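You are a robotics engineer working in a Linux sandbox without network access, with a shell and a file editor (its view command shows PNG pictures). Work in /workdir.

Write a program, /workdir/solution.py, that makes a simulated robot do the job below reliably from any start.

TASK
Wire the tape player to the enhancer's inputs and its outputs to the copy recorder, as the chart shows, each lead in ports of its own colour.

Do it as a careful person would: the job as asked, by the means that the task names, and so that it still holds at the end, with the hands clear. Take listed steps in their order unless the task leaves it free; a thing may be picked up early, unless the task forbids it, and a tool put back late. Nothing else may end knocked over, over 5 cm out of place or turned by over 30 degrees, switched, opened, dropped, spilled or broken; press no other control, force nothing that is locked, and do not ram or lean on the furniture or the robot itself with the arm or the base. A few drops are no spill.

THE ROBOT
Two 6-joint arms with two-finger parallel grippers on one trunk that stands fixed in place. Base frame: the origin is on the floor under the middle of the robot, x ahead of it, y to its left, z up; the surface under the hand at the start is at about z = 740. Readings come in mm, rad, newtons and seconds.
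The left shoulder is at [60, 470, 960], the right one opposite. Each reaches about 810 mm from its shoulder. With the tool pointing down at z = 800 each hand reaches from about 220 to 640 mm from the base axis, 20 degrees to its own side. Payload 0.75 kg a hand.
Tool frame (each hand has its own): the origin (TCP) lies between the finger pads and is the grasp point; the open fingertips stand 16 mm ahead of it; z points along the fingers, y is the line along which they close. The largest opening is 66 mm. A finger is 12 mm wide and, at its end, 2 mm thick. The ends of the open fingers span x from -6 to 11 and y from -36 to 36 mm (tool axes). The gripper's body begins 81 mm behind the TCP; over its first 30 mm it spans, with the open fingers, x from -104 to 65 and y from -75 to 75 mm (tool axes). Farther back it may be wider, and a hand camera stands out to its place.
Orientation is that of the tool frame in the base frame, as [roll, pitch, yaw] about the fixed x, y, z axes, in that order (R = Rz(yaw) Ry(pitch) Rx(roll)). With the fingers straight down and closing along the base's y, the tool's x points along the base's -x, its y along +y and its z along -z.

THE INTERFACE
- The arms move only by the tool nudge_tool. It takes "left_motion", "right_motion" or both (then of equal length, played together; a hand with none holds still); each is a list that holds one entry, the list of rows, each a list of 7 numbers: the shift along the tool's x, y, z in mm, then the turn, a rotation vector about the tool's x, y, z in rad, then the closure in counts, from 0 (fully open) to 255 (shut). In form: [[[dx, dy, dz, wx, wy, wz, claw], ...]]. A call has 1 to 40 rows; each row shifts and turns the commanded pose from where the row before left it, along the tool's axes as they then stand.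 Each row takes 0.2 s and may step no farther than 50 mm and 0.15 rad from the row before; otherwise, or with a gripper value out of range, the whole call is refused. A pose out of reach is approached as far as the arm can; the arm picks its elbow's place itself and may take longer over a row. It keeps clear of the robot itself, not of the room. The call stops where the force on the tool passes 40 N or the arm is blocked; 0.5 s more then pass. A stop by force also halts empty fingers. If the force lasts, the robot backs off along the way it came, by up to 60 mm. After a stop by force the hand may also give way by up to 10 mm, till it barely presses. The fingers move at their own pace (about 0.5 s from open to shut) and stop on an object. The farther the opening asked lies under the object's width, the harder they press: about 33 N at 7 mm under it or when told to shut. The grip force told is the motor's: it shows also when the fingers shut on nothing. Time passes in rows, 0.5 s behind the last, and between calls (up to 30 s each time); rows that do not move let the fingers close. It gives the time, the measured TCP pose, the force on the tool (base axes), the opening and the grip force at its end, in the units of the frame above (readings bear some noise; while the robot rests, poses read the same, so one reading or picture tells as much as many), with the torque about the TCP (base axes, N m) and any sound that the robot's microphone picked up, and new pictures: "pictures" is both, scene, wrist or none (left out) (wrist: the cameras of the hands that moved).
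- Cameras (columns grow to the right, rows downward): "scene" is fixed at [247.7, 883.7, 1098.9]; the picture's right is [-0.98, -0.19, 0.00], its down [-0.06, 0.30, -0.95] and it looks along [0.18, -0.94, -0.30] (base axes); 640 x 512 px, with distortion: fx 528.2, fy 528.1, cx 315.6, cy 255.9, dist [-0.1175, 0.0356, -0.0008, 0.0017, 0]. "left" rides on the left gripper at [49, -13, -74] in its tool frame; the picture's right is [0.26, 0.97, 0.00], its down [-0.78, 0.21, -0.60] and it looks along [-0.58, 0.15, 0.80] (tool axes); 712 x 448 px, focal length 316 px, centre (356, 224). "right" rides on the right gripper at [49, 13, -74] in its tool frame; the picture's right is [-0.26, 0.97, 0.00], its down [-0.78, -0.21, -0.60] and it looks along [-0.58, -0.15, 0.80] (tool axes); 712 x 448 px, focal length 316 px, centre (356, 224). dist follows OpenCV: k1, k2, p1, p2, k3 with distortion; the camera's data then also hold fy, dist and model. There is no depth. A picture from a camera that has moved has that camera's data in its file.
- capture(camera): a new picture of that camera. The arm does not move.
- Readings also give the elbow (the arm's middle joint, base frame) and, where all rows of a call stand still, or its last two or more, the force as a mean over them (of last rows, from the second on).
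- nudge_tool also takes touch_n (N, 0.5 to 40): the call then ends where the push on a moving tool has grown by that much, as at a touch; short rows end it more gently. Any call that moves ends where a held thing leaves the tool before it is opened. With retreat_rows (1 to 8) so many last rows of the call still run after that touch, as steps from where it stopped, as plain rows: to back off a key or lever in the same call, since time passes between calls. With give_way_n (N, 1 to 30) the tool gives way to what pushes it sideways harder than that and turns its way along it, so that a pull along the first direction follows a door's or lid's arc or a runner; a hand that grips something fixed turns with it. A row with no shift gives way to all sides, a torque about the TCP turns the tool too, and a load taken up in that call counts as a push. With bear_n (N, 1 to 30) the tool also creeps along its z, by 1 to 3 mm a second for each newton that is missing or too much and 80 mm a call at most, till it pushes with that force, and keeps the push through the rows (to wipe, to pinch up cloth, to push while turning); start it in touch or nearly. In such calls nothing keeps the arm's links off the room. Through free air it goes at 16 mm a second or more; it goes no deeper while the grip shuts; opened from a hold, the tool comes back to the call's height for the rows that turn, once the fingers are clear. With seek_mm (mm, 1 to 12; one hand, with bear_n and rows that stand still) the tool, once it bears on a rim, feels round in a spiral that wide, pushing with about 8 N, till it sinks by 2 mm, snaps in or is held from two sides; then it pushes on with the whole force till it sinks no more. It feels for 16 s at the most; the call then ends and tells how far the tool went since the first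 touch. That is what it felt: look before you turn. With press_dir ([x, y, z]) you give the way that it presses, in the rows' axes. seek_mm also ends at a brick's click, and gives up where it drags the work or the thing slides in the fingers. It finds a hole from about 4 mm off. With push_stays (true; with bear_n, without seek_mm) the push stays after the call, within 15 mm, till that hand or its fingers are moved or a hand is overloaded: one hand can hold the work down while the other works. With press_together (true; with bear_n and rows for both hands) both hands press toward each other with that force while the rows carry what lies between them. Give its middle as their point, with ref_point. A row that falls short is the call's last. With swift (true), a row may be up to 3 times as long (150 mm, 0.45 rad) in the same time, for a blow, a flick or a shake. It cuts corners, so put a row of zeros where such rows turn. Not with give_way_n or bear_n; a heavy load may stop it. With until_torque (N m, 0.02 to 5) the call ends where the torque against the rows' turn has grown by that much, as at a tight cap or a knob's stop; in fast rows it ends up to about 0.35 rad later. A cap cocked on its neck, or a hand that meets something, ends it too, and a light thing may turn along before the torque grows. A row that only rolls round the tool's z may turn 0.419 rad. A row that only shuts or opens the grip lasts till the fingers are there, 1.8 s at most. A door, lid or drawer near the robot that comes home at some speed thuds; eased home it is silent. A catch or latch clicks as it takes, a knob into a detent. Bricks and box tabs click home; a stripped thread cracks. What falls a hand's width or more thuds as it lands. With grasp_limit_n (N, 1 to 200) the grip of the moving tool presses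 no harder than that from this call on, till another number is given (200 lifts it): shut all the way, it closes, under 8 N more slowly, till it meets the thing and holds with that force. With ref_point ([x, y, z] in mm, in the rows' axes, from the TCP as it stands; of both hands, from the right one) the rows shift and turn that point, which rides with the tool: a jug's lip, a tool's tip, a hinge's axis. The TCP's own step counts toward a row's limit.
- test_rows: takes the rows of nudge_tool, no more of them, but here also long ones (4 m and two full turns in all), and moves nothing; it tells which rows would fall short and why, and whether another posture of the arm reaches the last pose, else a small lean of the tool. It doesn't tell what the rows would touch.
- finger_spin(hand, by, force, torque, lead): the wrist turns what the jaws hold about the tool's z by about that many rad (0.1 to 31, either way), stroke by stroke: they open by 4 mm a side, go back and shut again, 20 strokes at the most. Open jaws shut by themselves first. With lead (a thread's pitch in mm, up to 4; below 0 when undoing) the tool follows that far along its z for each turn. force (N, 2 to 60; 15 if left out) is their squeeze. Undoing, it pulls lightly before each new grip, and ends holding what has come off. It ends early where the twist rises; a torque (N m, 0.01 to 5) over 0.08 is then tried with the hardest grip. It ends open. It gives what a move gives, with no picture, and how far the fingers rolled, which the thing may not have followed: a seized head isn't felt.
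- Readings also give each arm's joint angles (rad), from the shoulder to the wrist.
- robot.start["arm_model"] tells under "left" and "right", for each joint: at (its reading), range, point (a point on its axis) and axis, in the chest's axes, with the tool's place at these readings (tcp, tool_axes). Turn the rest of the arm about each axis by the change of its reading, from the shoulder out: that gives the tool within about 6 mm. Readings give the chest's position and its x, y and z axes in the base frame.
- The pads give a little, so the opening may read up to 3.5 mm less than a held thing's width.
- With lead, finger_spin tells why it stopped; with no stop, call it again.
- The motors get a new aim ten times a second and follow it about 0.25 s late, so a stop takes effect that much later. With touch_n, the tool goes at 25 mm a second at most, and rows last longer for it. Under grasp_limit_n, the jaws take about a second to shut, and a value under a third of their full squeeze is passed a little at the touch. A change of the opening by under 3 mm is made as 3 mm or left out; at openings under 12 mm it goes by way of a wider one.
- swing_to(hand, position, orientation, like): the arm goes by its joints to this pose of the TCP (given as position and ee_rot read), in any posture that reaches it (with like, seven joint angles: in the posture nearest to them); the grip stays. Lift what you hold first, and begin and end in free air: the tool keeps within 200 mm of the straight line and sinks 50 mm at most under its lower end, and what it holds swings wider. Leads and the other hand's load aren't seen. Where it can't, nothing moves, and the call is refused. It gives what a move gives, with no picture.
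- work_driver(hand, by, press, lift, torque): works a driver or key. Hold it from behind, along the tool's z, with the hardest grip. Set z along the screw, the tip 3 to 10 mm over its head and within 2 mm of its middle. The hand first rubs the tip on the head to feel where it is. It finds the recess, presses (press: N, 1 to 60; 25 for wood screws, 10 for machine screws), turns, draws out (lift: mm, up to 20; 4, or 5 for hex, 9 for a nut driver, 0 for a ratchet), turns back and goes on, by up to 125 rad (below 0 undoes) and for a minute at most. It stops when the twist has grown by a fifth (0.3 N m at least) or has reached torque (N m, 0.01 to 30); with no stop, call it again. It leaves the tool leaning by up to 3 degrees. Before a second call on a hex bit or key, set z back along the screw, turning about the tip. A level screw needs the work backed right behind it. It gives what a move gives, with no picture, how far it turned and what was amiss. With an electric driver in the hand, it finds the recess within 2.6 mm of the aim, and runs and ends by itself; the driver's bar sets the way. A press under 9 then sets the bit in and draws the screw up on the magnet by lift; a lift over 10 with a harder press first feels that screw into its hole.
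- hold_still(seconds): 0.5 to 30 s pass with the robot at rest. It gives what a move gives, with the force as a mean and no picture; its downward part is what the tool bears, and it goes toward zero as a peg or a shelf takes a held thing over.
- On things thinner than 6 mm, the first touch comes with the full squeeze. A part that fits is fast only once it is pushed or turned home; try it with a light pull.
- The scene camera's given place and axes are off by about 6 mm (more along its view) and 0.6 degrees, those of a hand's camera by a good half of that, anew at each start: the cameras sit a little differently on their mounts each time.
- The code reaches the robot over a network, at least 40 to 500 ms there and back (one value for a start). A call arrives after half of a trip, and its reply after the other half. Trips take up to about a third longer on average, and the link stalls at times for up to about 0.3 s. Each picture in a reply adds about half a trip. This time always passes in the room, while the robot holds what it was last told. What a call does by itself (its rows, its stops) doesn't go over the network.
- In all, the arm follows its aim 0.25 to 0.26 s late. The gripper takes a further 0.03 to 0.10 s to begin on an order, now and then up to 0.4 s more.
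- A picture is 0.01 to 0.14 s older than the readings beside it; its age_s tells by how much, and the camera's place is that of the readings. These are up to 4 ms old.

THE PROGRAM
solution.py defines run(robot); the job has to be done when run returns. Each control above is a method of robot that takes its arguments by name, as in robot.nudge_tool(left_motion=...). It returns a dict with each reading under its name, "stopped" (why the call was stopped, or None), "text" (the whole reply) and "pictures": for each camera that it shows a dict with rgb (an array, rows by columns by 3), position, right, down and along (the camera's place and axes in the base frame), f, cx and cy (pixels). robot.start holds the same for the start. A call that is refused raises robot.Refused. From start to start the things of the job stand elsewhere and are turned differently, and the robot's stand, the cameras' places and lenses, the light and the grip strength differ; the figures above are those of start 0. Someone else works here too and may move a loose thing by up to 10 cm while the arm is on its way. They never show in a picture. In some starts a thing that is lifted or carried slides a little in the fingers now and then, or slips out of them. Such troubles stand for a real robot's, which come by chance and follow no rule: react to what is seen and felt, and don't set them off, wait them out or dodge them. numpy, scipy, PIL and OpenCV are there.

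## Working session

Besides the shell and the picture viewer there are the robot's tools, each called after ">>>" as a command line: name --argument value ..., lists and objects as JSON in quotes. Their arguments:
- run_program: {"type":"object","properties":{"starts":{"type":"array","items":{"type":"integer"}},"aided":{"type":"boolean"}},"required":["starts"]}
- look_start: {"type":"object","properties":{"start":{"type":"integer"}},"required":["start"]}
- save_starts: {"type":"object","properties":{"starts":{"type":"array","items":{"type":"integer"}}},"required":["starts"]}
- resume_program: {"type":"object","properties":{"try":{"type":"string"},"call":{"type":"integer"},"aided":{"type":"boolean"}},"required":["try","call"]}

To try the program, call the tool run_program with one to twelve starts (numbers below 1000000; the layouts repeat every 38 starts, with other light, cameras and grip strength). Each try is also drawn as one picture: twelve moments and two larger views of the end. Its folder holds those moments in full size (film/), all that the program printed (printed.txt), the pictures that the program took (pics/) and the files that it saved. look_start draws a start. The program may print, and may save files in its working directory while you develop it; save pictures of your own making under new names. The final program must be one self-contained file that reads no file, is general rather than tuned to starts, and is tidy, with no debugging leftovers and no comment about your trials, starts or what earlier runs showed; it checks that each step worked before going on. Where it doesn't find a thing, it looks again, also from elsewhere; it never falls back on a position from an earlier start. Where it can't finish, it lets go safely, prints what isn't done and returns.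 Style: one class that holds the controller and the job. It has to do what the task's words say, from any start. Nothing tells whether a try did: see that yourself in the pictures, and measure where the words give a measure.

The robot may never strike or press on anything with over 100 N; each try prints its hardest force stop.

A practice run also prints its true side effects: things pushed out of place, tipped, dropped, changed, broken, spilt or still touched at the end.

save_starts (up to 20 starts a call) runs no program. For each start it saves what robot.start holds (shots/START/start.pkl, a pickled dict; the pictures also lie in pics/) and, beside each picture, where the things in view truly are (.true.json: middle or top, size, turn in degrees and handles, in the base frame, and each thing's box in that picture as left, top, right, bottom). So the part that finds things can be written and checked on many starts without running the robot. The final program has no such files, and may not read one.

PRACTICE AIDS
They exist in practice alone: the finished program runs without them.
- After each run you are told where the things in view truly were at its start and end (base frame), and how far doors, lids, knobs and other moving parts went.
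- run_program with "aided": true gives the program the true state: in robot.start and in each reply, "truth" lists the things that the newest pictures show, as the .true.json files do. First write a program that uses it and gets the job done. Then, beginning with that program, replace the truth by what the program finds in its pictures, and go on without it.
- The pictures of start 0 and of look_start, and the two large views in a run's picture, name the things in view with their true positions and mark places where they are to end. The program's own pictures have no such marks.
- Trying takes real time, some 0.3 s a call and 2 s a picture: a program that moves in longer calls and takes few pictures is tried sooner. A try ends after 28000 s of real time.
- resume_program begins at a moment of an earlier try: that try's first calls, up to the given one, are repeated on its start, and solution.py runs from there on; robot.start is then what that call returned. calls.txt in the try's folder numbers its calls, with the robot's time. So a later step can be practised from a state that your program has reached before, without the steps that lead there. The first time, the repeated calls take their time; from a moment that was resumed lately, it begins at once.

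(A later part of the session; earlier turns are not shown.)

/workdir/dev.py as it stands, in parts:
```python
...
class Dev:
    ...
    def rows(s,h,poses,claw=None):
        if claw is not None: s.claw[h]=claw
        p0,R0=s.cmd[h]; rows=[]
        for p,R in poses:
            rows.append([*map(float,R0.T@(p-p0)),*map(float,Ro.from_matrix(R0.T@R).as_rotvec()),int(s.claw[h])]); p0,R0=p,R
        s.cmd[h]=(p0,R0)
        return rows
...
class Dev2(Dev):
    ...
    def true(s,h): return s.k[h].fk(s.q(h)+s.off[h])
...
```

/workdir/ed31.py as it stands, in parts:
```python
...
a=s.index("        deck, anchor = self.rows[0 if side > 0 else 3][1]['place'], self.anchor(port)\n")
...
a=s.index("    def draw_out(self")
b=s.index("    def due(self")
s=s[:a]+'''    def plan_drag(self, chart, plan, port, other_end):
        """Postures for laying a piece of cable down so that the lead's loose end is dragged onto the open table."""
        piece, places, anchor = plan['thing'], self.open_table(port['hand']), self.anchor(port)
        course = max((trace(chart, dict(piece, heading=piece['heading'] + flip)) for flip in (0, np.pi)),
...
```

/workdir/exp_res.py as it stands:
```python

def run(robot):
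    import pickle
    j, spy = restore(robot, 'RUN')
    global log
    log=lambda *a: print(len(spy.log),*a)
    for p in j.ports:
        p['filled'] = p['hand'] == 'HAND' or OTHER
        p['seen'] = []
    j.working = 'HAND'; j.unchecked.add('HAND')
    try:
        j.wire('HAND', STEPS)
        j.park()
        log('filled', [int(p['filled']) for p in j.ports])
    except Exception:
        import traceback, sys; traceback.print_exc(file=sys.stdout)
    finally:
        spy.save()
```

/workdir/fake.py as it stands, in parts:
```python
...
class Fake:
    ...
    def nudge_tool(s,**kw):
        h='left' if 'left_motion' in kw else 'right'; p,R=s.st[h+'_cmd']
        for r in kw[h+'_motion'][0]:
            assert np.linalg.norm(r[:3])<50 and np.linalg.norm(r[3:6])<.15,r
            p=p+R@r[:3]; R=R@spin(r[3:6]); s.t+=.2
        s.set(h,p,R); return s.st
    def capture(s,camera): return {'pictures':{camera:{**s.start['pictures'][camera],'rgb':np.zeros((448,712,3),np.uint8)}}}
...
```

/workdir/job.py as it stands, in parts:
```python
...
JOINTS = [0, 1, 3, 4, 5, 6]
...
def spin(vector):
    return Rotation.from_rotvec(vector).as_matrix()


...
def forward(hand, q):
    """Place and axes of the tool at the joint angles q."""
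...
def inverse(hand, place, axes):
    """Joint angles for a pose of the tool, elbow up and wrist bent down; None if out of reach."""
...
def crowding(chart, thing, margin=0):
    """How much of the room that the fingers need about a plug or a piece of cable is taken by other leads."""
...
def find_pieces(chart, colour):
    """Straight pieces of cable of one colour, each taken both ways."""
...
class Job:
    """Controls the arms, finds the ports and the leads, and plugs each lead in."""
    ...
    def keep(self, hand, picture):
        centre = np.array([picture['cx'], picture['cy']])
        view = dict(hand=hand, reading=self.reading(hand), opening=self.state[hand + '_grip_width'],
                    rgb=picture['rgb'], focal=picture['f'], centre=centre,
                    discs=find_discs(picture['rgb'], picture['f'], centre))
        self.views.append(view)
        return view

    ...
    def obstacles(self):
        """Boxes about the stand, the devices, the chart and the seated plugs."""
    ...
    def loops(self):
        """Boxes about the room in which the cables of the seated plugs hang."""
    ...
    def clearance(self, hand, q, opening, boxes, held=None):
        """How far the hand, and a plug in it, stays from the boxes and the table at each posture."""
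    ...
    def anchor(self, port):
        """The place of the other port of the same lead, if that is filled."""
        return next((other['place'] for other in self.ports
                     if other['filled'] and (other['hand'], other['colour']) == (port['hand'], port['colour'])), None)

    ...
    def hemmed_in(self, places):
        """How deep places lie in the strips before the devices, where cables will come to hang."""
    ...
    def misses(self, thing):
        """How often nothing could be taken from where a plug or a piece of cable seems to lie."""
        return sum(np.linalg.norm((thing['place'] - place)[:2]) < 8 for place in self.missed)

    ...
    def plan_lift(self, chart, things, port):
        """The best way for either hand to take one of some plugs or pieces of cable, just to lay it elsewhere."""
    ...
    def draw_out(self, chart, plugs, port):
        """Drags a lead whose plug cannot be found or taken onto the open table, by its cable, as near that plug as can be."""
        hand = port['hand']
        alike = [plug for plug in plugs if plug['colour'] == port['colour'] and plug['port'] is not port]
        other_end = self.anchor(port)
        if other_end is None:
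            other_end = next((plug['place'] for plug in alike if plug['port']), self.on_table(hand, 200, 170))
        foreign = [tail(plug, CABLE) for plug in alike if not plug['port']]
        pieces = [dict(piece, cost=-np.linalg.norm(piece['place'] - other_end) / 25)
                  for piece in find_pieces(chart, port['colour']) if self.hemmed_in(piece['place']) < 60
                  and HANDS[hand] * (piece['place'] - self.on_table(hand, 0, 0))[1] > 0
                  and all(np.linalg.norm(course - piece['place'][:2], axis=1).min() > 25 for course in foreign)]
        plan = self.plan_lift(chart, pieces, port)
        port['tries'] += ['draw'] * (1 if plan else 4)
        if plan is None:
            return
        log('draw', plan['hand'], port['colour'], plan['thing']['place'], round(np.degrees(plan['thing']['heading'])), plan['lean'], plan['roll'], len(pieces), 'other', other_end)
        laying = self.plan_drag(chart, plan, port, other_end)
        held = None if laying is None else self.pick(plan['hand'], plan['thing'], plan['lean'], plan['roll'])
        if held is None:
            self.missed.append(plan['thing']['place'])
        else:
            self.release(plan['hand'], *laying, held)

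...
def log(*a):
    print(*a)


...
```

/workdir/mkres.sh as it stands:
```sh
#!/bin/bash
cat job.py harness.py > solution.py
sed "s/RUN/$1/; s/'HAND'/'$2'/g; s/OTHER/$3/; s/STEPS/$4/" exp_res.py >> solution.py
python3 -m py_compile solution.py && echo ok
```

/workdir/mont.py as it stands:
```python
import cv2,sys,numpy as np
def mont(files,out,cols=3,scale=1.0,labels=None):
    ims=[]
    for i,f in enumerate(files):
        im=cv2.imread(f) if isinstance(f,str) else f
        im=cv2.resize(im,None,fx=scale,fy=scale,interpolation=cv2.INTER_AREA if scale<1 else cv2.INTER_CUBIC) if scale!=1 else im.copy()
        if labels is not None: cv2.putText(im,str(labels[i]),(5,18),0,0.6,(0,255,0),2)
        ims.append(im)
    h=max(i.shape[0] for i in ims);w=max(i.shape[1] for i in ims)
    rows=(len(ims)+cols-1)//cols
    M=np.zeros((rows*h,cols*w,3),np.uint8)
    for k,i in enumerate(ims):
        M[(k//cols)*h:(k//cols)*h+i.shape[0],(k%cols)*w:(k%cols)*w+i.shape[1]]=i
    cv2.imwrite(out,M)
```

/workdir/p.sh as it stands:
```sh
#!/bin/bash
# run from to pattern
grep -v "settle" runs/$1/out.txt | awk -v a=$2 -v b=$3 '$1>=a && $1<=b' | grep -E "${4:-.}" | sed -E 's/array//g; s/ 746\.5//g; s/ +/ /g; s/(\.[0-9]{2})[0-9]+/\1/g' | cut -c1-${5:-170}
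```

>>> resume_program --try "027_start65" --call 341 --aided false

```text
start 65: the program ran to its end; ended at 993 s after 150 calls; force stops 0; side effects: none; picture: runs/041_start65/film.png
truly, at the start (base frame, mm): red lead middle [238.0, 270.0, 742.0]; red plug middle [218.0, 442.0, 746.0], turned 170.0 degrees; red plug middle [245.0, 95.0, 746.0], turned 173.0 degrees; yellow lead middle [234.0, 222.0, 745.0]; yellow plug middle [263.0, 389.0, 747.0], turned 178.0 degrees; white lead middle [382.0, 278.0, 742.0]; white plug middle [348.0, 448.0, 746.0], turned 171.0 degrees; white plug middle [400.0, 104.0, 746.0], turned -180.0 degrees; white lead middle [231.0, -241.0, 742.0]; white plug middle [255.0, -68.0, 746.0], turned 1.0 degrees; white plug middle [193.0, -410.0, 746.0], turned 2.0 degrees; red lead middle [287.0, -249.0, 742.0]; red plug middle [314.0, -76.0, 746.0], turned 1.0 degrees; red plug middle [248.0, -418.0, 746.0], turned 1.0 degrees; yellow lead middle [387.0, -224.0, 742.0]; yellow plug middle [367.0, -50.0, 746.0], turned 19.0 degrees
truly, at the end (base frame, mm): red lead middle [277.0, 252.0, 756.0]; red plug middle [431.0, 264.0, 790.0], turned 89.0 degrees; red plug middle [209.0, 141.0, 747.0], turned -177.0 degrees; yellow lead middle [284.0, 322.0, 776.0]; yellow plug middle [430.0, 353.0, 790.0], turned 90.0 degrees; yellow plug middle [161.0, 314.0, 747.0], turned 133.0 degrees; white lead middle [439.0, 208.0, 814.0]; white plug middle [431.0, 308.0, 790.0], turned 89.0 degrees; white plug middle [489.0, 123.0, 801.0], turned 177.0 degrees; white lead middle [231.0, -241.0, 742.0]; white plug middle [255.0, -68.0, 746.0], turned 1.0 degrees; red lead middle [287.0, -249.0, 742.0]; red plug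 middle [314.0, -76.0, 746.0], turned 1.0 degrees; red plug middle [248.0, -418.0, 746.0], turned 1.0 degrees; yellow lead middle [387.0, -224.0, 742.0]; yellow plug middle [367.0, -50.0, 746.0], turned 19.0 degrees
```

```bash
cd /workdir; for d in runs/041_*; do echo == $d; grep -E ' (draw|drag|plan|push|filled|!|spot|shut)|Error' $d/out.txt | sed -E 's/push .*\] ([0-9]+) \[.*\] (\[.*\])$/push \1 \2/' | cut -c1-130; done
```

```text
== runs/041_start65
42 draw left yellow [284. 287. 742.] 20 -15 0 54 other [450.3 351.5 790.5]
42   drag end [192.1 327.7] 29 goal [385.  466.4] -160 -23
50   shut [2.2, -0.7, 7.8] width 0.0
82 draw left yellow [298. 297. 742.] 200 15 0 76 other [450.3 351.5 790.5]
82   drag end [192.7 332.2] 38 goal [385.  466.4] -160 23
114 draw left yellow [306. 299. 742.] 190 15 0 76 other [450.3 351.5 790.5]
114   drag end [191.1 331.3] 41 goal [385.  466.4] -170 0
146 draw left yellow [315. 301. 742.] 190 15 0 74 other [450.3 351.5 790.5]
146   drag end [191.4 331.3] 42 goal [385.  466.4] -170 0
149 filled [1, 1, 1, 1, 0, 0, 0, 0, 0, 0, 0, 0]
```

```bash
cd /workdir && cat > t31.py <<'E'
import pickle,sys,numpy as np,cv2
import job; from job import *
np.set_printoptions(precision=1,suppress=True,linewidth=200,legacy='1.25')
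class R: pass
def load(base,run,a,b,hand,filled):
    s0,_=pickle.load(open(f'runs/{base}/log.pkl','rb'))
    s,L=pickle.load(open(f'runs/{run}/log.pkl','rb'))
    r=R(); r.start=s0; j=Job(r)
    j.error,j.rows=pickle.load(open(f'runs/{base}/cal.pkl','rb')); j.ports=sum(j.rows,[])
    for p,f in zip(j.ports,filled): p['filled']=bool(int(f)); p['tries']=[]
    V=[]
    for i,l in enumerate(L[:b],1):
        if 'left_joint angles' in l['r']: j.state=l['r']
        if i>=a:
            for h,p in l['r']['pictures'].items(): V.append(j.keep(h,p))
    return j,V
if __name__=='__main__':
    j,V=load('027_start65','041_start65',16,42,'left','111100000000')
    chart=j.chart(V[:4])
    for v in V[4:]: chart=j.chart([v],chart)
    port=j.rows[1][1]; oe=j.anchor(port)
    P=[dict(p,cost=-np.linalg.norm(p['place']-oe)/25) for p in find_pieces(chart,'yellow') if p['place'][1]>100 and j.hemmed_in(p['place'])<60]
    for p in P:
        pl=j.plan_lift(chart,[p],port)
        print(p['place'][:2],round(np.degrees(p['heading'])),round(p['cost'],1),round(float(crowding(chart,p)),2),pl and (round(pl['rating'],1),pl['lean'],pl['roll']))
    im=np.uint8(255*np.clip(chart[...,0:1]*[0,0,1]+chart[...,1:2]*[0,1,1]+chart[...,2:3]*[1,1,1]+0.25*chart[...,4:5],0,1))
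    cv2.imwrite('v/a.png',cv2.resize(im[20:380,750:1250],None,fx=2,fy=2))
E
python3 t31.py | head -60
```

```text
[197. 331.] 40 -10.3 0.0 None
[197. 331.] 220 -10.3 0.0 None
[206. 339.] 40 -10.0 0.0 None
[206. 339.] 220 -10.0 0.0 None
[221. 344.] 160 -9.4 0.01 (14.0, 15, 0)
[221. 344.] 340 -9.4 0.01 None
[238. 332.] 120 -8.7 0.0 None
[238. 332.] 300 -8.7 0.0 None
[234. 337.] 140 -8.9 0.0 (14.6, 15, 10)
[234. 337.] 320 -8.9 0.0 (15.1, -15, -10)
[243. 298.] 90 -8.8 0.15 None
[243. 298.] 270 -8.8 0.15 None
[243. 319.] 100 -8.6 0.0 None
[243. 319.] 280 -8.6 0.0 None
[240. 328.] 110 -8.7 0.0 None
[240. 328.] 290 -8.7 0.0 None
[284. 287.] 20 -7.4 0.0 (16.1, -15, 0)
[284. 287.] 200 -7.4 0.0 (16.1, 15, 0)
[291. 289.] 10 -7.1 0.0 (15.8, -15, 0)
[291. 289.] 190 -7.1 0.0 (15.8, 15, 0)
[296. 290.] 10 -6.9 0.0 (15.0, 0, 0)
[296. 290.] 190 -6.9 0.0 (15.6, 15, 0)
[300. 289.] 10 -6.8 0.0 (14.9, 0, 0)
[300. 289.] 190 -6.8 0.0 (15.5, 15, 0)
[310. 293.] 10 -6.4 0.0 (14.6, 0, 0)
[310. 293.] 190 -6.4 0.0 (15.1, 15, 0)
[316. 294.] 10 -6.2 0.0 (14.4, 0, 0)
[316. 294.] 190 -6.2 0.0 (14.9, 15, 0)
[357. 249.] 160 -5.9 0.08 (9.7, 0, 0)
[357. 249.] 340 -5.9 0.08 (10.0, 0, 0)
[357. 287.] 80 -4.9 0.0 (13.6, 15, 0)
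[357. 287.] 260 -4.9 0.0 (13.6, -15, 0)
[358. 295.] 80 -4.7 0.0 (13.1, 15, 0)
[358. 295.] 260 -4.7 0.0 (13.1, -15, 0)
[359. 305.] 80 -4.5 0.0 (12.7, 15, 0)
[359. 305.] 260 -4.5 0.0 (12.7, -15, 0)
[359. 320.] 90 -4.3 0.0 (10.2, 15, -10)
[359. 320.] 270 -4.3 0.0 (10.2, -15, 10)
[361. 248.] 160 -5.8 0.1 (8.4, 0, 0)
[361. 248.] 340 -5.8 0.1 (8.5, 0, 0)
[360. 304.] 80 -4.5 0.0 (12.6, 15, 0)
[360. 304.] 260 -4.5 0.0 (12.6, -15, 0)
[360. 308.] 80 -4.5 0.0 (11.0, 15, 0)
[360. 308.] 260 -4.5 0.0 (10.9, -15, 0)
[362. 334.] 80 -4.1 0.0 (9.5, 15, -10)
[362. 334.] 260 -4.1 0.0 (9.5, -15, 10)
[366. 348.] 60 -3.9 0.0 (10.2, 15, 0)
[366. 348.] 240 -3.9 0.0 (11.1, -15, 0)
[368. 352.] 60 -3.8 0.0 (8.3, 15, -10)
[368. 352.] 240 -3.8 0.0 (8.4, -15, 10)
[387. 363.] 170 -3.2 0.0 (7.3, -15, -10)
[387. 363.] 350 -3.2 0.0 (7.4, 15, 10)
[392. 362.] 170 -3.1 0.0 (6.8, -15, -10)
[392. 362.] 350 -3.1 0.0 (6.8, 15, 10)
```

View /workdir/v/a.png

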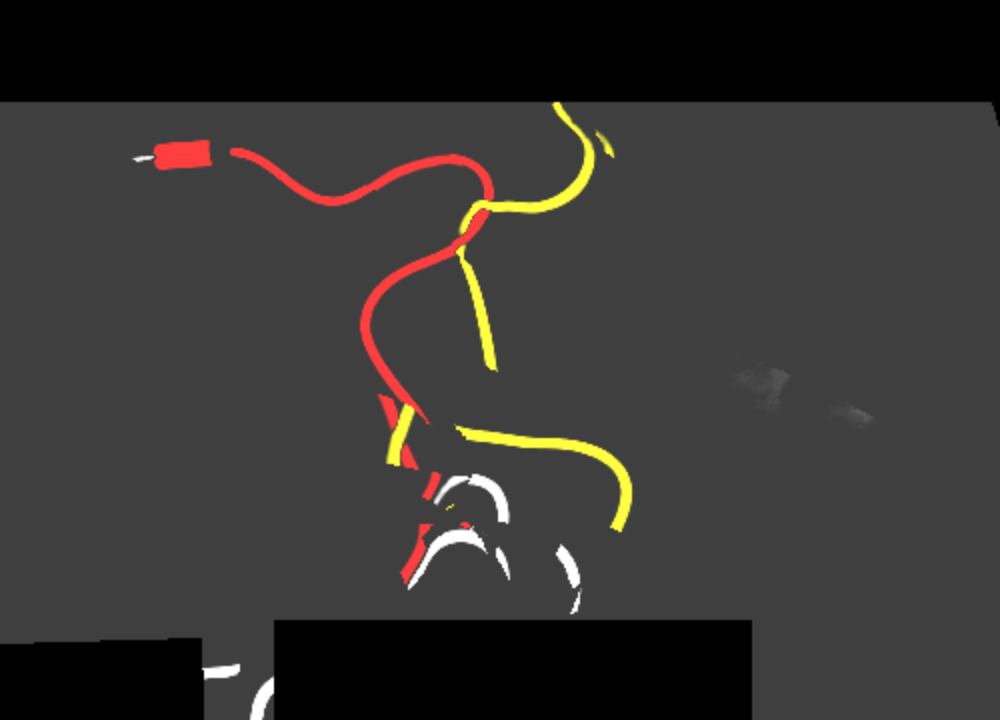

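```bash
cd /workdir && ./p.sh 027_start65 371 480 "draw|shut|plan|down" 120; cat > ed34.py <<'E'
s=open('job.py').read()
def rep(a,b):
    global s
    assert s.count(a)==1,(s.count(a),a)
    s=s.replace(a,b)
rep("cost=-np.linalg.norm(piece['place'] - other_end) / 25)","cost=-np.linalg.norm(piece['place'] - other_end) / 12)")
rep("place)[:2]) < 8 for place in self.missed)","place)[:2]) < (25 if thing['behind'] else 8) for place in self.missed)")
open('job.py','w').write(s)
E
python3 ed34.py && ./mkres.sh 027_start65 left False 4
```

```text
371 draw left yellow [224. 343. 742.] 160 15 0 56
403 draw left yellow [234. 338. 742.] 320 -15 0 56
435 draw left yellow [284. 286. 742.] 20 -15 0 54
469 draw left yellow [296. 289. 742.] 190 15 0 58
ok
```

>>> resume_program --try "027_start65" --call 341 --aided false

```text
start 65: the program ran to its end; ended at 957 s after 151 calls; force stops 0; side effects: none; picture: runs/042_start65/film.png
truly, at the start (base frame, mm): red lead middle [238.0, 270.0, 742.0]; red plug middle [218.0, 442.0, 746.0], turned 170.0 degrees; red plug middle [245.0, 95.0, 746.0], turned 173.0 degrees; yellow lead middle [234.0, 222.0, 745.0]; yellow plug middle [263.0, 389.0, 747.0], turned 178.0 degrees; white lead middle [382.0, 278.0, 742.0]; white plug middle [348.0, 448.0, 746.0], turned 171.0 degrees; white plug middle [400.0, 104.0, 746.0], turned -180.0 degrees; white lead middle [231.0, -241.0, 742.0]; white plug middle [255.0, -68.0, 746.0], turned 1.0 degrees; white plug middle [193.0, -410.0, 746.0], turned 2.0 degrees; red lead middle [287.0, -249.0, 742.0]; red plug middle [314.0, -76.0, 746.0], turned 1.0 degrees; red plug middle [248.0, -418.0, 746.0], turned 1.0 degrees; yellow lead middle [387.0, -224.0,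 742.0]; yellow plug middle [367.0, -50.0, 746.0], turned 19.0 degrees
truly, at the end (base frame, mm): red lead middle [304.0, 171.0, 764.0]; red plug middle [445.0, 219.0, 790.0], turned 100.0 degrees; red plug middle [220.0, 73.0, 748.0], turned 154.0 degrees; yellow lead middle [326.0, 199.0, 769.0]; yellow plug middle [425.0, 307.0, 790.0], turned 101.0 degrees; yellow plug middle [304.0, 134.0, 749.0], turned 47.0 degrees; white lead middle [448.0, 176.0, 809.0]; white plug middle [436.0, 263.0, 790.0], turned 101.0 degrees; white lead middle [231.0, -241.0, 742.0]; white plug middle [255.0, -68.0, 746.0], turned 1.0 degrees; red lead middle [287.0, -249.0, 742.0]; red plug middle [314.0, -76.0, 746.0], turned 1.0 degrees; red plug middle [248.0, -418.0, 746.0], turned 1.0 degrees; yellow lead middle [387.0, -224.0, 742.0]; yellow plug middle [367.0, -50.0, 746.0], turned 19.0 degrees; yellow plug middle [395.0, -397.0, 746.0], turned 14.0 degrees
```

```bash
cd /workdir; for d in runs/042_*; do echo == $d; grep -E ' (draw|drag|plan|push|filled|!|spot|shut)|Error' $d/out.txt | sed -E 's/push .*\] ([0-9]+) \[.*\] (\[.*\])$/push \1 \2/' | cut -c1-130; done
```

```text
== runs/042_start65
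42 draw left yellow [284. 287. 742.] 20 -15 0 60 other [450.3 351.5 790.5]
42   drag end [191.9 327.3] 29 goal [385.  466.4] -160 -23
51   shut [-1.0, 0.2, 4.3] width 0.0
83 draw left yellow [280. 289. 742.] 30 -15 0 68 other [450.3 351.5 790.5]
83   drag end [194.2 334.2] 34 goal [385.  466.4] -150 23
92   shut [-0.8, 1.8, 7.5] width 1.8
111 plan left red enh [367.1 421.  746.5] 8.6 behind 0 30 0 shift
119   shut [-2.1, 1.0, 0.3] width 11.5
121  spot 3.4 ('left', 8.3) [280.   46.4 746.5] -108 -111 14
135 plan left yellow enh [232.6 179.8 746.5] -8.2 behind 0 10 21 shift
143   shut [-1.2, 1.9, 4.4] width 11.5
145  spot -0.4 ('left', 8.4) [310.  106.4 746.5] -108 -108 4
150 filled [1, 1, 1, 1, 0, 0, 0, 0, 0, 0, 0, 0]
```

```bash
cd /workdir && grep -E 'relocate|check|plugs' runs/042_start65/out.txt | awk '$1>90 || /reloc/' | cut -c1-200; python3 - <<'E'
import pickle,cv2,numpy as np
from mont import mont
s,L=pickle.load(open('runs/042_start65/log.pkl','rb'))
V={i+1:p['rgb'] for i,l in enumerate(L) for h,p in l['r']['pictures'].items() if h!='scene'}
print([k for k in V if k>80])
for i in list(range(91,98))+list(range(118,126))+list(range(142,150)):
    r=L[i]['r']
    if 'left_position' in r: print(i+1,r['left_position'],r['left_contact_force'],r['left_grip_width'])
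ids=[k for k in V if k in (85,99,107,109,113,127,133,135,137)]
mont([(255*(V[i][...,::-1]/255.)**.7).astype('uint8') for i in ids],'v/a.png',3,0.7,ids)
E
```

```text
14   relocate [[-1.2  0.2  0.1]
103   relocate [[ 2.1 -4.3  0.1]
103   check 66 3 [(1, 0), (0, 1), (0, 1)]
111 plugs 70 r(367,421,67;62,258;0.00) w(196,-409,262;79,-246;0.00) w(260,-72,79;78,-225;0.00) y(374,-54,93;75,-205;0.00) r(250,-415,265;81,-256;0.00) r(319,-80,79;81,-231;0.00) y(324,330,206;9,424;0.
127   check 72 1 [(1, 0), (0, 1), (0, 1)]
135 plugs 76 r(280,44,296;53,162;0.00) y(232,179,97;69,186;0.00) w(196,-409,262;79,-245;0.00) w(260,-72,79;78,-226;0.00) y(374,-54,93;75,-203;0.00) r(250,-415,265;81,-259;0.00) r(319,-79,79;81,-228;0.
[81, 83, 85, 99, 101, 103, 105, 107, 109, 111, 113, 127, 129, 131, 133, 135, 137]
92 [274.5, 298.5, 758.1] [-0.8, 1.8, 7.5] 1.8
93 [280.0, 295.1, 817.1] [0.9, 0.5, -3.0] 1.8
94 [381.4, 471.8, 809.0] [-4.7, -1.7, 0.7] 1.8
95 [380.2, 471.1, 762.5] [1.4, -0.4, 0.7] 1.8
96 [379.5, 470.3, 761.9] [0.5, 0.5, 1.1] 28.8
97 [380.6, 471.7, 807.7] [-0.3, -0.3, -4.2] 28.8
98 [445.0, 99.8, 922.8] [-3.7, 6.3, -0.6] 65.9
119 [363.8, 428.1, 762.7] [-2.1, 1.0, 0.3] 11.5
120 [360.0, 428.2, 821.6] [0.8, 1.0, -3.0] 11.5
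121 [342.8, 382.5, 927.5] [4.2, -1.8, -0.9] 11.5
122 [275.4, 53.3, 807.3] [-3.0, 4.0, 2.6] 11.5
123 [273.7, 54.4, 763.1] [0.2, -0.8, 2.1] 11.5
124 [273.2, 53.5, 763.0] [0.4, -0.4, 2.2] 28.4
125 [272.6, 55.1, 808.0] [1.3, -1.7, -3.6] 28.4
126 [448.6, 99.0, 926.2] [-0.8, 0.5, -3.7] 65.5
143 [229.2, 196.1, 765.3] [-1.2, 1.9, 4.4] 11.5
144 [231.9, 194.0, 823.1] [0.3, 0.9, -4.1] 11.5
145 [240.5, 143.7, 930.2] [0.2, 0.3, -3.4] 11.5
146 [307.1, 113.7, 805.4] [-3.6, 3.1, 1.4] 11.5
147 [305.6, 114.0, 762.0] [0.7, -0.4, 9.1] 11.5
148 [303.8, 115.2, 759.0] [-0.7, 1.2, 2.4] 28.4
149 [305.0, 113.1, 805.9] [0.2, 0.1, -3.6] 28.4
150 [357.7, 473.2, 1088.7] [1.3, 0.3, -2.4] 28.4
```

View /workdir/v/a.png

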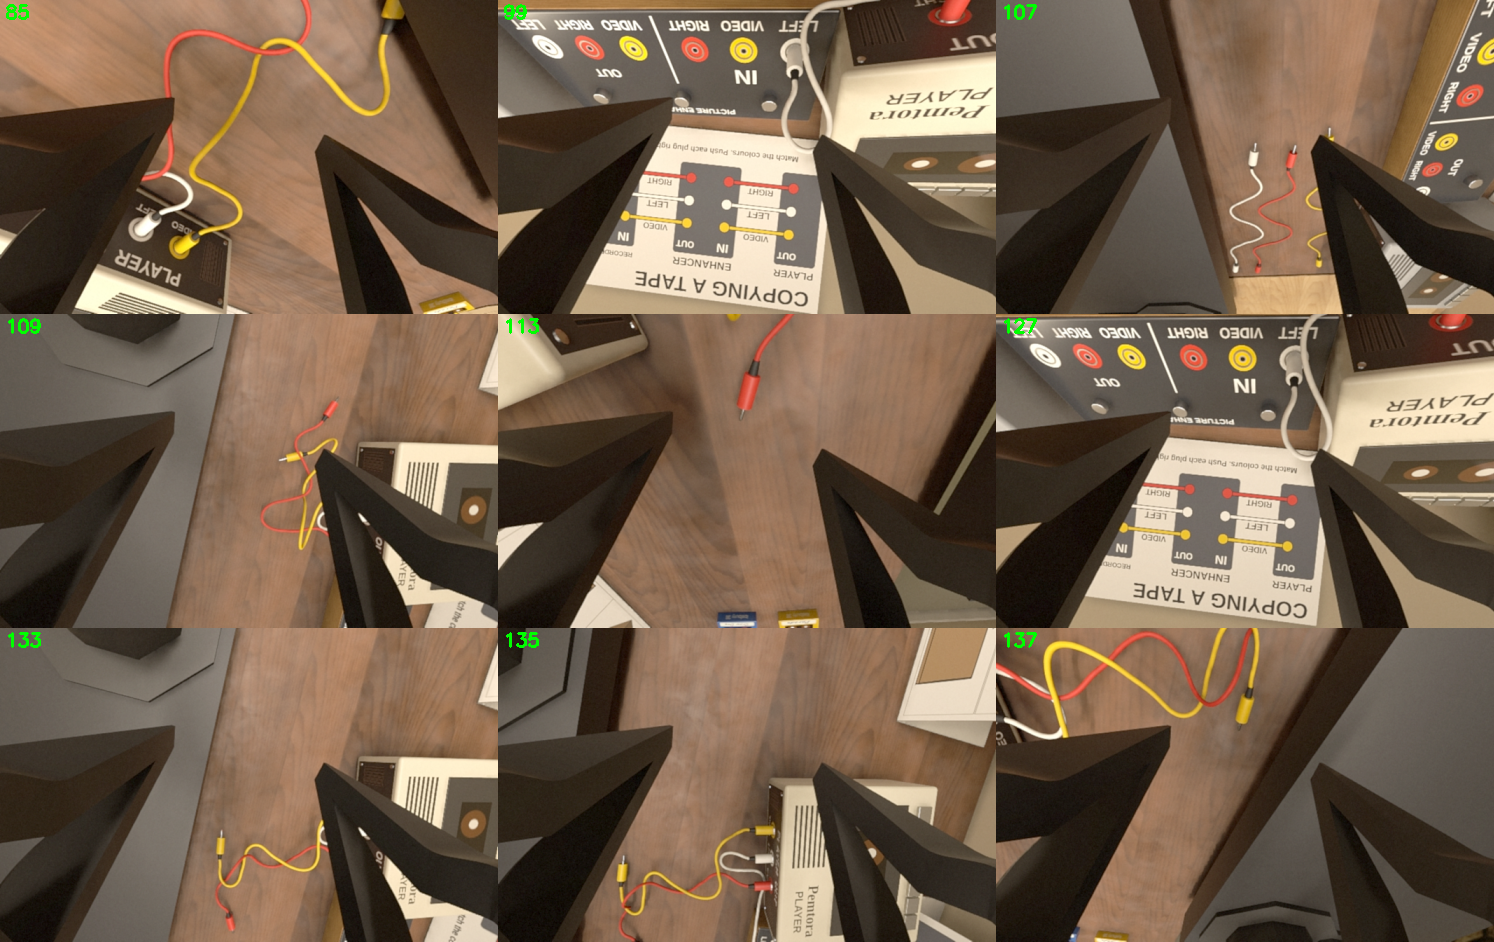

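```bash
cd /workdir && cat > t32.py <<'E'
from t31 import *
j,V=load('027_start65','042_start65',16,42,'left','111100000000')
s,L=pickle.load(open('runs/042_start65/log.pkl','rb'))
print([p['place'] for p in j.rows[0]])
for n in (94,97,98):
    prev=L[n-2]['r']; q=np.array(prev['left_joint angles'])[JOINTS]
    p,A=forward('left',q)
    print('call',n,L[n-1]['r']['t'])
    for row in L[n-1]['kw']['left_motion'][0]:
        p=p+A@row[:3]; A=A@spin(row[3:6]); q=inverse('left',p,A)+j.error['left'][:6]
        pl,ax=forward('left',q)
        print('  ',pl,ax[:,2],q,[round(float(j.clearance('left',q,66,[b])[0])) for b in j.obstacles()[:3]],round(float(j.clearance('left',q,66,j.loops())[0])))
E
python3 t32.py; python3 - <<'E'
import pickle,cv2,numpy as np
from mont import mont
s,L=pickle.load(open('/workdir/runs/042_start65/log.pkl','rb'))
V={i+1:p['rgb'] for i,l in enumerate(L) for h,p in l['r']['pictures'].items() if h!='scene'}
ids=[55,61,63,99,109,111]
mont([(255*(V[i][...,::-1]/255.)**.7).astype('uint8') for i in ids],'/workdir/v/a.png',3,0.7,ids)
E
```

```text
[array([450.3, 351.5, 790.5]), array([450.2, 306.4, 790.4]), array([450.2, 261.4, 790.3])]
call 94 836.6
   [294.9 295.1 813.8] [-0.2 -0.1 -1. ] [0.5 0.2 2.2 0.3 0.8 0.8] [63, 49, 87] 39
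   [306.9 305.6 810.3] [-0.2 -0.1 -1. ] [0.4 0.3 2.2 0.3 0.8 0.8] [73, 41, 84] 27
   [323.3 323.3 807.5] [-0.2 -0.1 -1. ] [0.4 0.3 2.2 0.3 0.9 0.8] [81, 34, 81] 11
   [338.  342.8 806.4] [-0.2 -0.2 -1. ] [0.3 0.3 2.2 0.3 0.9 0.7] [80, 33, 80] 2
   [351.2 363.4 805.2] [-0.2 -0.2 -1. ] [0.2 0.3 2.1 0.3 0.9 0.7] [79, 33, 79] -7
   [362.6 384.9 804.1] [-0.2 -0.2 -1. ] [0.1 0.3 2.1 0.3 0.9 0.7] [78, 21, 78] -8
   [372.3 407.3 803. ] [-0.2 -0.2 -1. ] [0.1 0.3 2.1 0.2 0.9 0.7] [76, 11, 76] -6
   [380.3 430.3 801.9] [-0.2 -0.2 -1. ] [0.  0.4 2.1 0.2 0.9 0.7] [75, 4, 75] 13
   [386.6 453.9 800.8] [-0.2 -0.2 -1. ] [-0.1  0.4  2.1  0.2  0.9  0.7] [74, 10, 74] 36
   [389.7 469.9 800.2] [-0.2 -0.2 -1. ] [-0.1  0.4  2.   0.2  0.9  0.7] [74, 19, 74] 51
   [391.  477.9 799.8] [-0.2 -0.2 -1. ] [-0.1  0.4  2.   0.2  0.9  0.6] [73, 22, 73] 59
call 97 841.4
   [390.7 471.2 765.8] [-0.1 -0.2 -1. ] [-0.1  0.5  2.1  0.3  0.8  0.6] [39, 10, 39] 39
   [393.1 471.7 778. ] [-0.1 -0.2 -1. ] [-0.1  0.4  2.   0.3  0.8  0.6] [51, 14, 51] 48
   [395.9 472.5 796.4] [-0.1 -0.2 -1. ] [-0.1  0.4  2.   0.2  0.9  0.6] [70, 16, 70] 54
   [397.2 473.1 808.7] [-0.1 -0.2 -1. ] [-0.1  0.4  2.   0.2  0.9  0.6] [82, 20, 82] 58
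   [397.7 473.4 814.8] [-0.1 -0.2 -1. ] [-0.1  0.3  2.   0.2  0.9  0.7] [88, 22, 88] 60
call 98 845.2
   [388.  463.8 812.2] [-0.2 -0.2 -1. ] [-0.1  0.3  2.   0.2  0.9  0.7] [86, 20, 86] 49
   [382.8 448.  824.7] [-0.1 -0.2 -1. ] [-0.   0.3  2.1  0.2  0.9  0.7] [98, 19, 98] 36
   [382.7 424.9 838.9] [-0.1 -0.1 -1. ] [0.1 0.2 2.1 0.1 0.9 0.7] [112, 31, 112] 31
   [400.2 398.2 845.7] [-0.1 -0.1 -1. ] [0.2 0.2 2.  0.1 0.9 0.7] [119, 24, 119] 35
   [415.4 367.7 853.7] [-0. -0. -1.] [0.3 0.3 2.  0.1 0.9 0.7] [127, 18, 120] 43
   [427.4 333.6 862.9] [ 0. -0. -1.] [0.3 0.3 1.9 0.  0.9 0.7] [136, 16, 129] 50
   [435.6 298.  873.3] [ 0.1 -0.  -1. ] [ 0.4  0.3  1.8 -0.   0.9  0.7] [145, 25, 143] 53
   [439.9 262.2 885.1] [ 0.1 -0.  -1. ] [ 0.5  0.3  1.8 -0.1  0.9  0.7] [156, 35, 152] 23
   [440.4 226.4 897.4] [ 0.2 -0.  -1. ] [ 0.6  0.3  1.7 -0.1  0.9  0.7] [168, 47, 157] 11
   [437.3 191.  910.2] [ 0.3 -0.1 -1. ] [ 0.7  0.3  1.7 -0.1  0.9  0.7] [181, 59, 161] 21
   [430.7 156.2 923.4] [ 0.3 -0.1 -0.9] [ 0.8  0.3  1.6 -0.2  0.9  0.7] [194, 72, 168] 27
   [439.9 120.6 926. ] [ 0.3 -0.1 -0.9] [ 0.8  0.4  1.5 -0.2  0.9  0.7] [195, 79, 162] 26
   [444.9  96.3 926.9] [ 0.4 -0.1 -0.9] [ 0.8  0.4  1.5 -0.3  0.9  0.7] [195, 92, 164] 24
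   [446.8  84.1 927.3] [ 0.4 -0.1 -0.9] [ 0.9  0.5  1.4 -0.3  0.9  0.7] [195, 101, 167] 24
```

View /workdir/v/a.png

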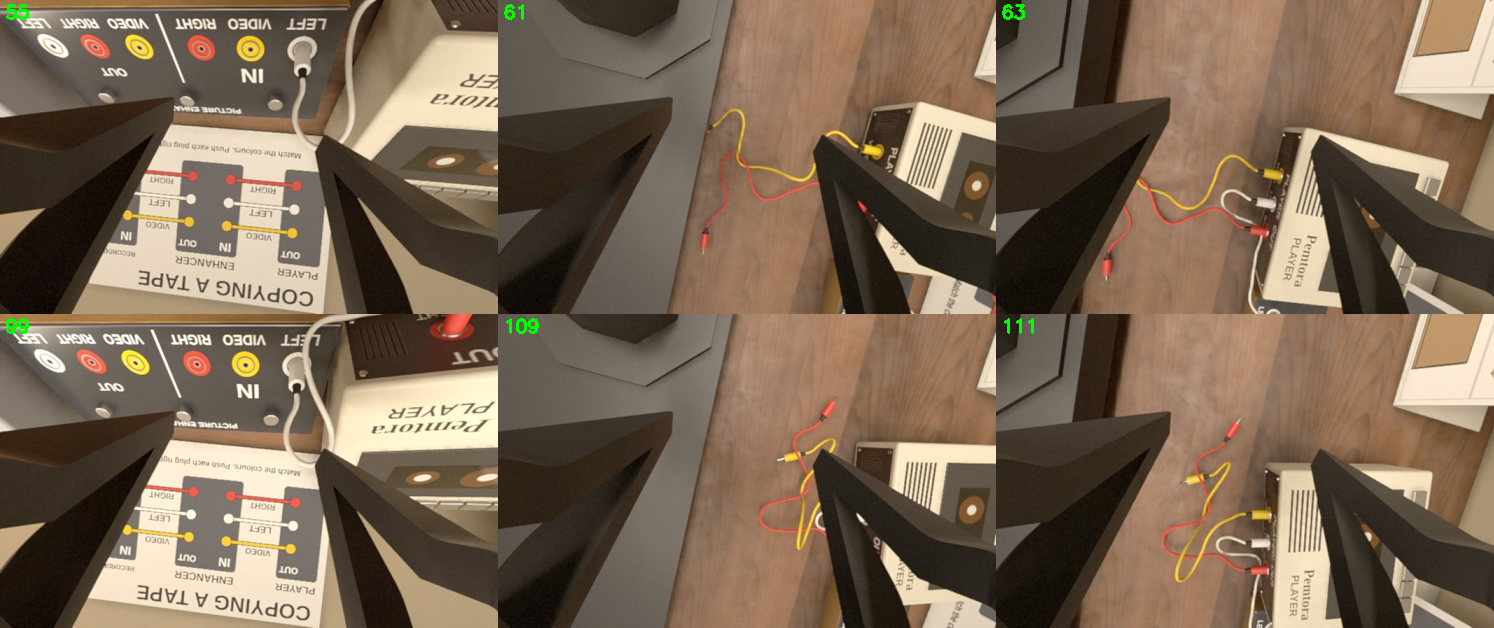

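```bash
cd /workdir && wc -l runs/042_start65/calls.txt && sed -n '340,344p;430,441p' runs/042_start65/calls.txt && cat > solution.py <<'E'
import pickle, numpy as np
def run(robot):
    s, L = pickle.load(open('/workdir/runs/042_start65/log.pkl', 'rb'))
    print('at', robot.start['left_position'], robot.start['left_grip_width'])
    def show(tag, r):
        c = robot.capture(camera='scene')
        T = [(t['name'][:8], t.get('middle')) for t in c['truth'] if 'player' in t['name'] or 'plug' in t['name'] and t['middle'][1] > 100]
        print(tag, r['left_position'], r['left_contact_force'], r['stopped'], T)
    for n in (94, 95, 96, 97):
        show(n, robot.nudge_tool(**L[n - 1]['kw']))
    rows = L[97]['kw']['left_motion'][0]
    for a, b in ((0, 2), (2, 4), (4, 6), (6, 8), (8, 14)):
        show((98, b), robot.nudge_tool(left_motion=[rows[a:b]]))
E
python3 -c "
import json,glob
print(json.load(open(glob.glob('/workdir/shots/*/pics/*scene.true.json')[0]))[:1] if isinstance(json.load(open(glob.glob('/workdir/shots/*/pics/*scene.true.json')[0])),list) else json.load(open(glob.glob('/workdir/shots/*/pics/*scene.true.json')[0])).keys())"
```

```text
492 runs/042_start65/calls.txt
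340 603.1 s nudge_tool
341 605.1 s nudge_tool
342 608.4 s hold_still
343 609.3 s swing_to
344 610.1 s swing_to
430 826.8 s nudge_tool
431 828.4 s nudge_tool
432 829.8 s nudge_tool
433 830.7 s nudge_tool
434 831.9 s nudge_tool
435 833.7 s nudge_tool
436 836.6 s nudge_tool
437 838.6 s nudge_tool
438 839.8 s nudge_tool
439 841.4 s nudge_tool
440 845.2 s nudge_tool
441 845.3 s capture
dict_keys(['time_s', 'things'])
```

```bash
cd /workdir && python3 -c "
import json,glob
print(json.load(open(glob.glob('/workdir/shots/*/pics/*scene.true.json')[0]))['things'][:2])"; sed -i "s/T = \[.*/T = [(t['name'][:8], t.get('middle')) for t in c['truth'] if 'player' in t['name'] or 'plug' in t['name'] and t.get('middle', [0, 0])[1] > 100]/" solution.py
```

```text
[{'name': 'red lead', 'centre': [301.0, 164.0, 742.0], 'corners': [[293.0, 12.0, 746.0], [293.0, 12.0, 746.0], [294.0, 314.0, 746.0], [294.0, 314.0, 746.0]], 'top_z': 746.0, 'box': [197, 248, 232, 290]}, {'name': 'red plug', 'centre': [294.0, 337.0, 746.0], 'size': [13.0, 13.0, 50.0], 'yaw': 167.0, 'tilt': 90, 'foot_top_z': [740.0, 753.0], 'box': [203, 243, 209, 251]}]
```

>>> resume_program --try "042_start65" --call 435 --aided true

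```text
start 65: the program ran to its end; ended at 849 s after 18 calls; force stops 1, the hardest at 40 N; side effects: dub video1 lead is still touched; picture: runs/043_start65/film.png
truly, at the start (base frame, mm): red lead middle [238.0, 270.0, 742.0]; red plug middle [218.0, 442.0, 746.0], turned 170.0 degrees; red plug middle [245.0, 95.0, 746.0], turned 173.0 degrees; yellow lead middle [234.0, 222.0, 745.0]; yellow plug middle [263.0, 389.0, 747.0], turned 178.0 degrees; white lead middle [382.0, 278.0, 742.0]; white plug middle [348.0, 448.0, 746.0], turned 171.0 degrees; white plug middle [400.0, 104.0, 746.0], turned -180.0 degrees; white lead middle [231.0, -241.0, 742.0]; white plug middle [255.0, -68.0, 746.0], turned 1.0 degrees; white plug middle [193.0, -410.0, 746.0], turned 2.0 degrees; red lead middle [287.0, -249.0, 742.0]; red plug middle [314.0, -76.0, 746.0], turned 1.0 degrees; red plug middle [248.0, -418.0, 746.0], turned 1.0 degrees; yellow lead middle [387.0, -224.0, 742.0]; yellow plug middle [367.0, -50.0, 746.0], turned 19.0 degrees
truly, at the end (base frame, mm): red lead middle [366.0, 234.0, 787.0]; red plug middle [444.0, 188.0, 790.0], turned 108.0 degrees; red plug middle [389.0, 364.0, 750.0], turned 115.0 degrees; yellow lead middle [408.0, 222.0, 818.0]; yellow plug middle [413.0, 269.0, 791.0], turned 123.0 degrees; yellow plug middle [346.0, 265.0, 750.0], turned 36.0 degrees; white lead middle [451.0, 145.0, 808.0]; white plug middle [429.0, 230.0, 790.0], turned 109.0 degrees; white plug middle [498.0, 92.0, 801.0], turned 178.0 degrees; white lead middle [231.0, -241.0, 742.0]; white plug middle [255.0, -68.0, 746.0], turned 1.0 degrees; red lead middle [287.0, -249.0, 742.0]; red plug middle [314.0, -76.0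, 746.0], turned 1.0 degrees; red plug middle [248.0, -418.0, 746.0], turned 1.0 degrees; yellow lead middle [387.0, -224.0, 742.0]; yellow plug middle [367.0, -50.0, 746.0], turned 19.0 degrees
at [279.8, 295.2, 817.0] 1.8
94 [381.7, 471.9, 808.7] [-4.7, -1.2, 0.8] None []
95 [378.5, 470.5, 762.1] [-1.4, 0.8, 1.6] None []
96 [378.2, 470.8, 761.9] [-2.2, -0.8, 1.8] None []
97 [381.2, 472.5, 807.4] [-0.6, -0.3, -3.6] None []
(98, 2) [378.1, 450.4, 828.2] [5.2, -0.2, -2.0] None []
(98, 4) [388.6, 404.9, 845.9] [-0.7, -0.6, -1.2] None []
(98, 6) [417.8, 343.1, 867.9] [-5.4, 1.7, -0.1] None []
(98, 8) [432.1, 291.1, 879.4] [-8.9, 11.0, -4.9] None []
(98, 14) [440.5, 194.2, 869.2] [4.7, -3.2, -4.0] stopped in row 6 (left hand): the force on the tool passed its limit at 40 N (the readings are from after the stop); the commanded pose is now the measured one []
```

```bash
cd /workdir && ls runs/043_start65/film runs/043_start65/pics | head -40; python3 - <<'E'
import cv2,glob,numpy as np
im=cv2.imread('/workdir/runs/043_start65/film.png')
F=sorted(glob.glob('/workdir/runs/043_start65/pics/*scene.png'))[-9:]
cr=[cv2.resize((255*(cv2.imread(f)/255.)**.7).astype('uint8')[240:420,60:330],None,fx=1.58,fy=1.58) for f in F]
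g=np.vstack([np.hstack(cr[i:i+3]) for i in (0,3,6)])
g=cv2.resize(g,(1280,g.shape[0]))
cv2.imwrite('/workdir/v/a.png',np.vstack([g,im[600:]]))
E
```

```text
runs/043_start65/film:
00_603s.png
01_636s.png
02_711s.png
03_754s.png
04_800s.png
05_839s.png
06_840s.png
07_843s.png
08_844s.png
09_846s.png
10_849s.png
11_849s.png

runs/043_start65/pics:
489_scene.json
489_scene.png
491_scene.json
491_scene.png
493_scene.json
493_scene.png
495_scene.json
495_scene.png
497_scene.json
497_scene.png
499_scene.json
499_scene.png
501_scene.json
501_scene.png
503_scene.json
503_scene.png
505_scene.json
505_scene.png
```

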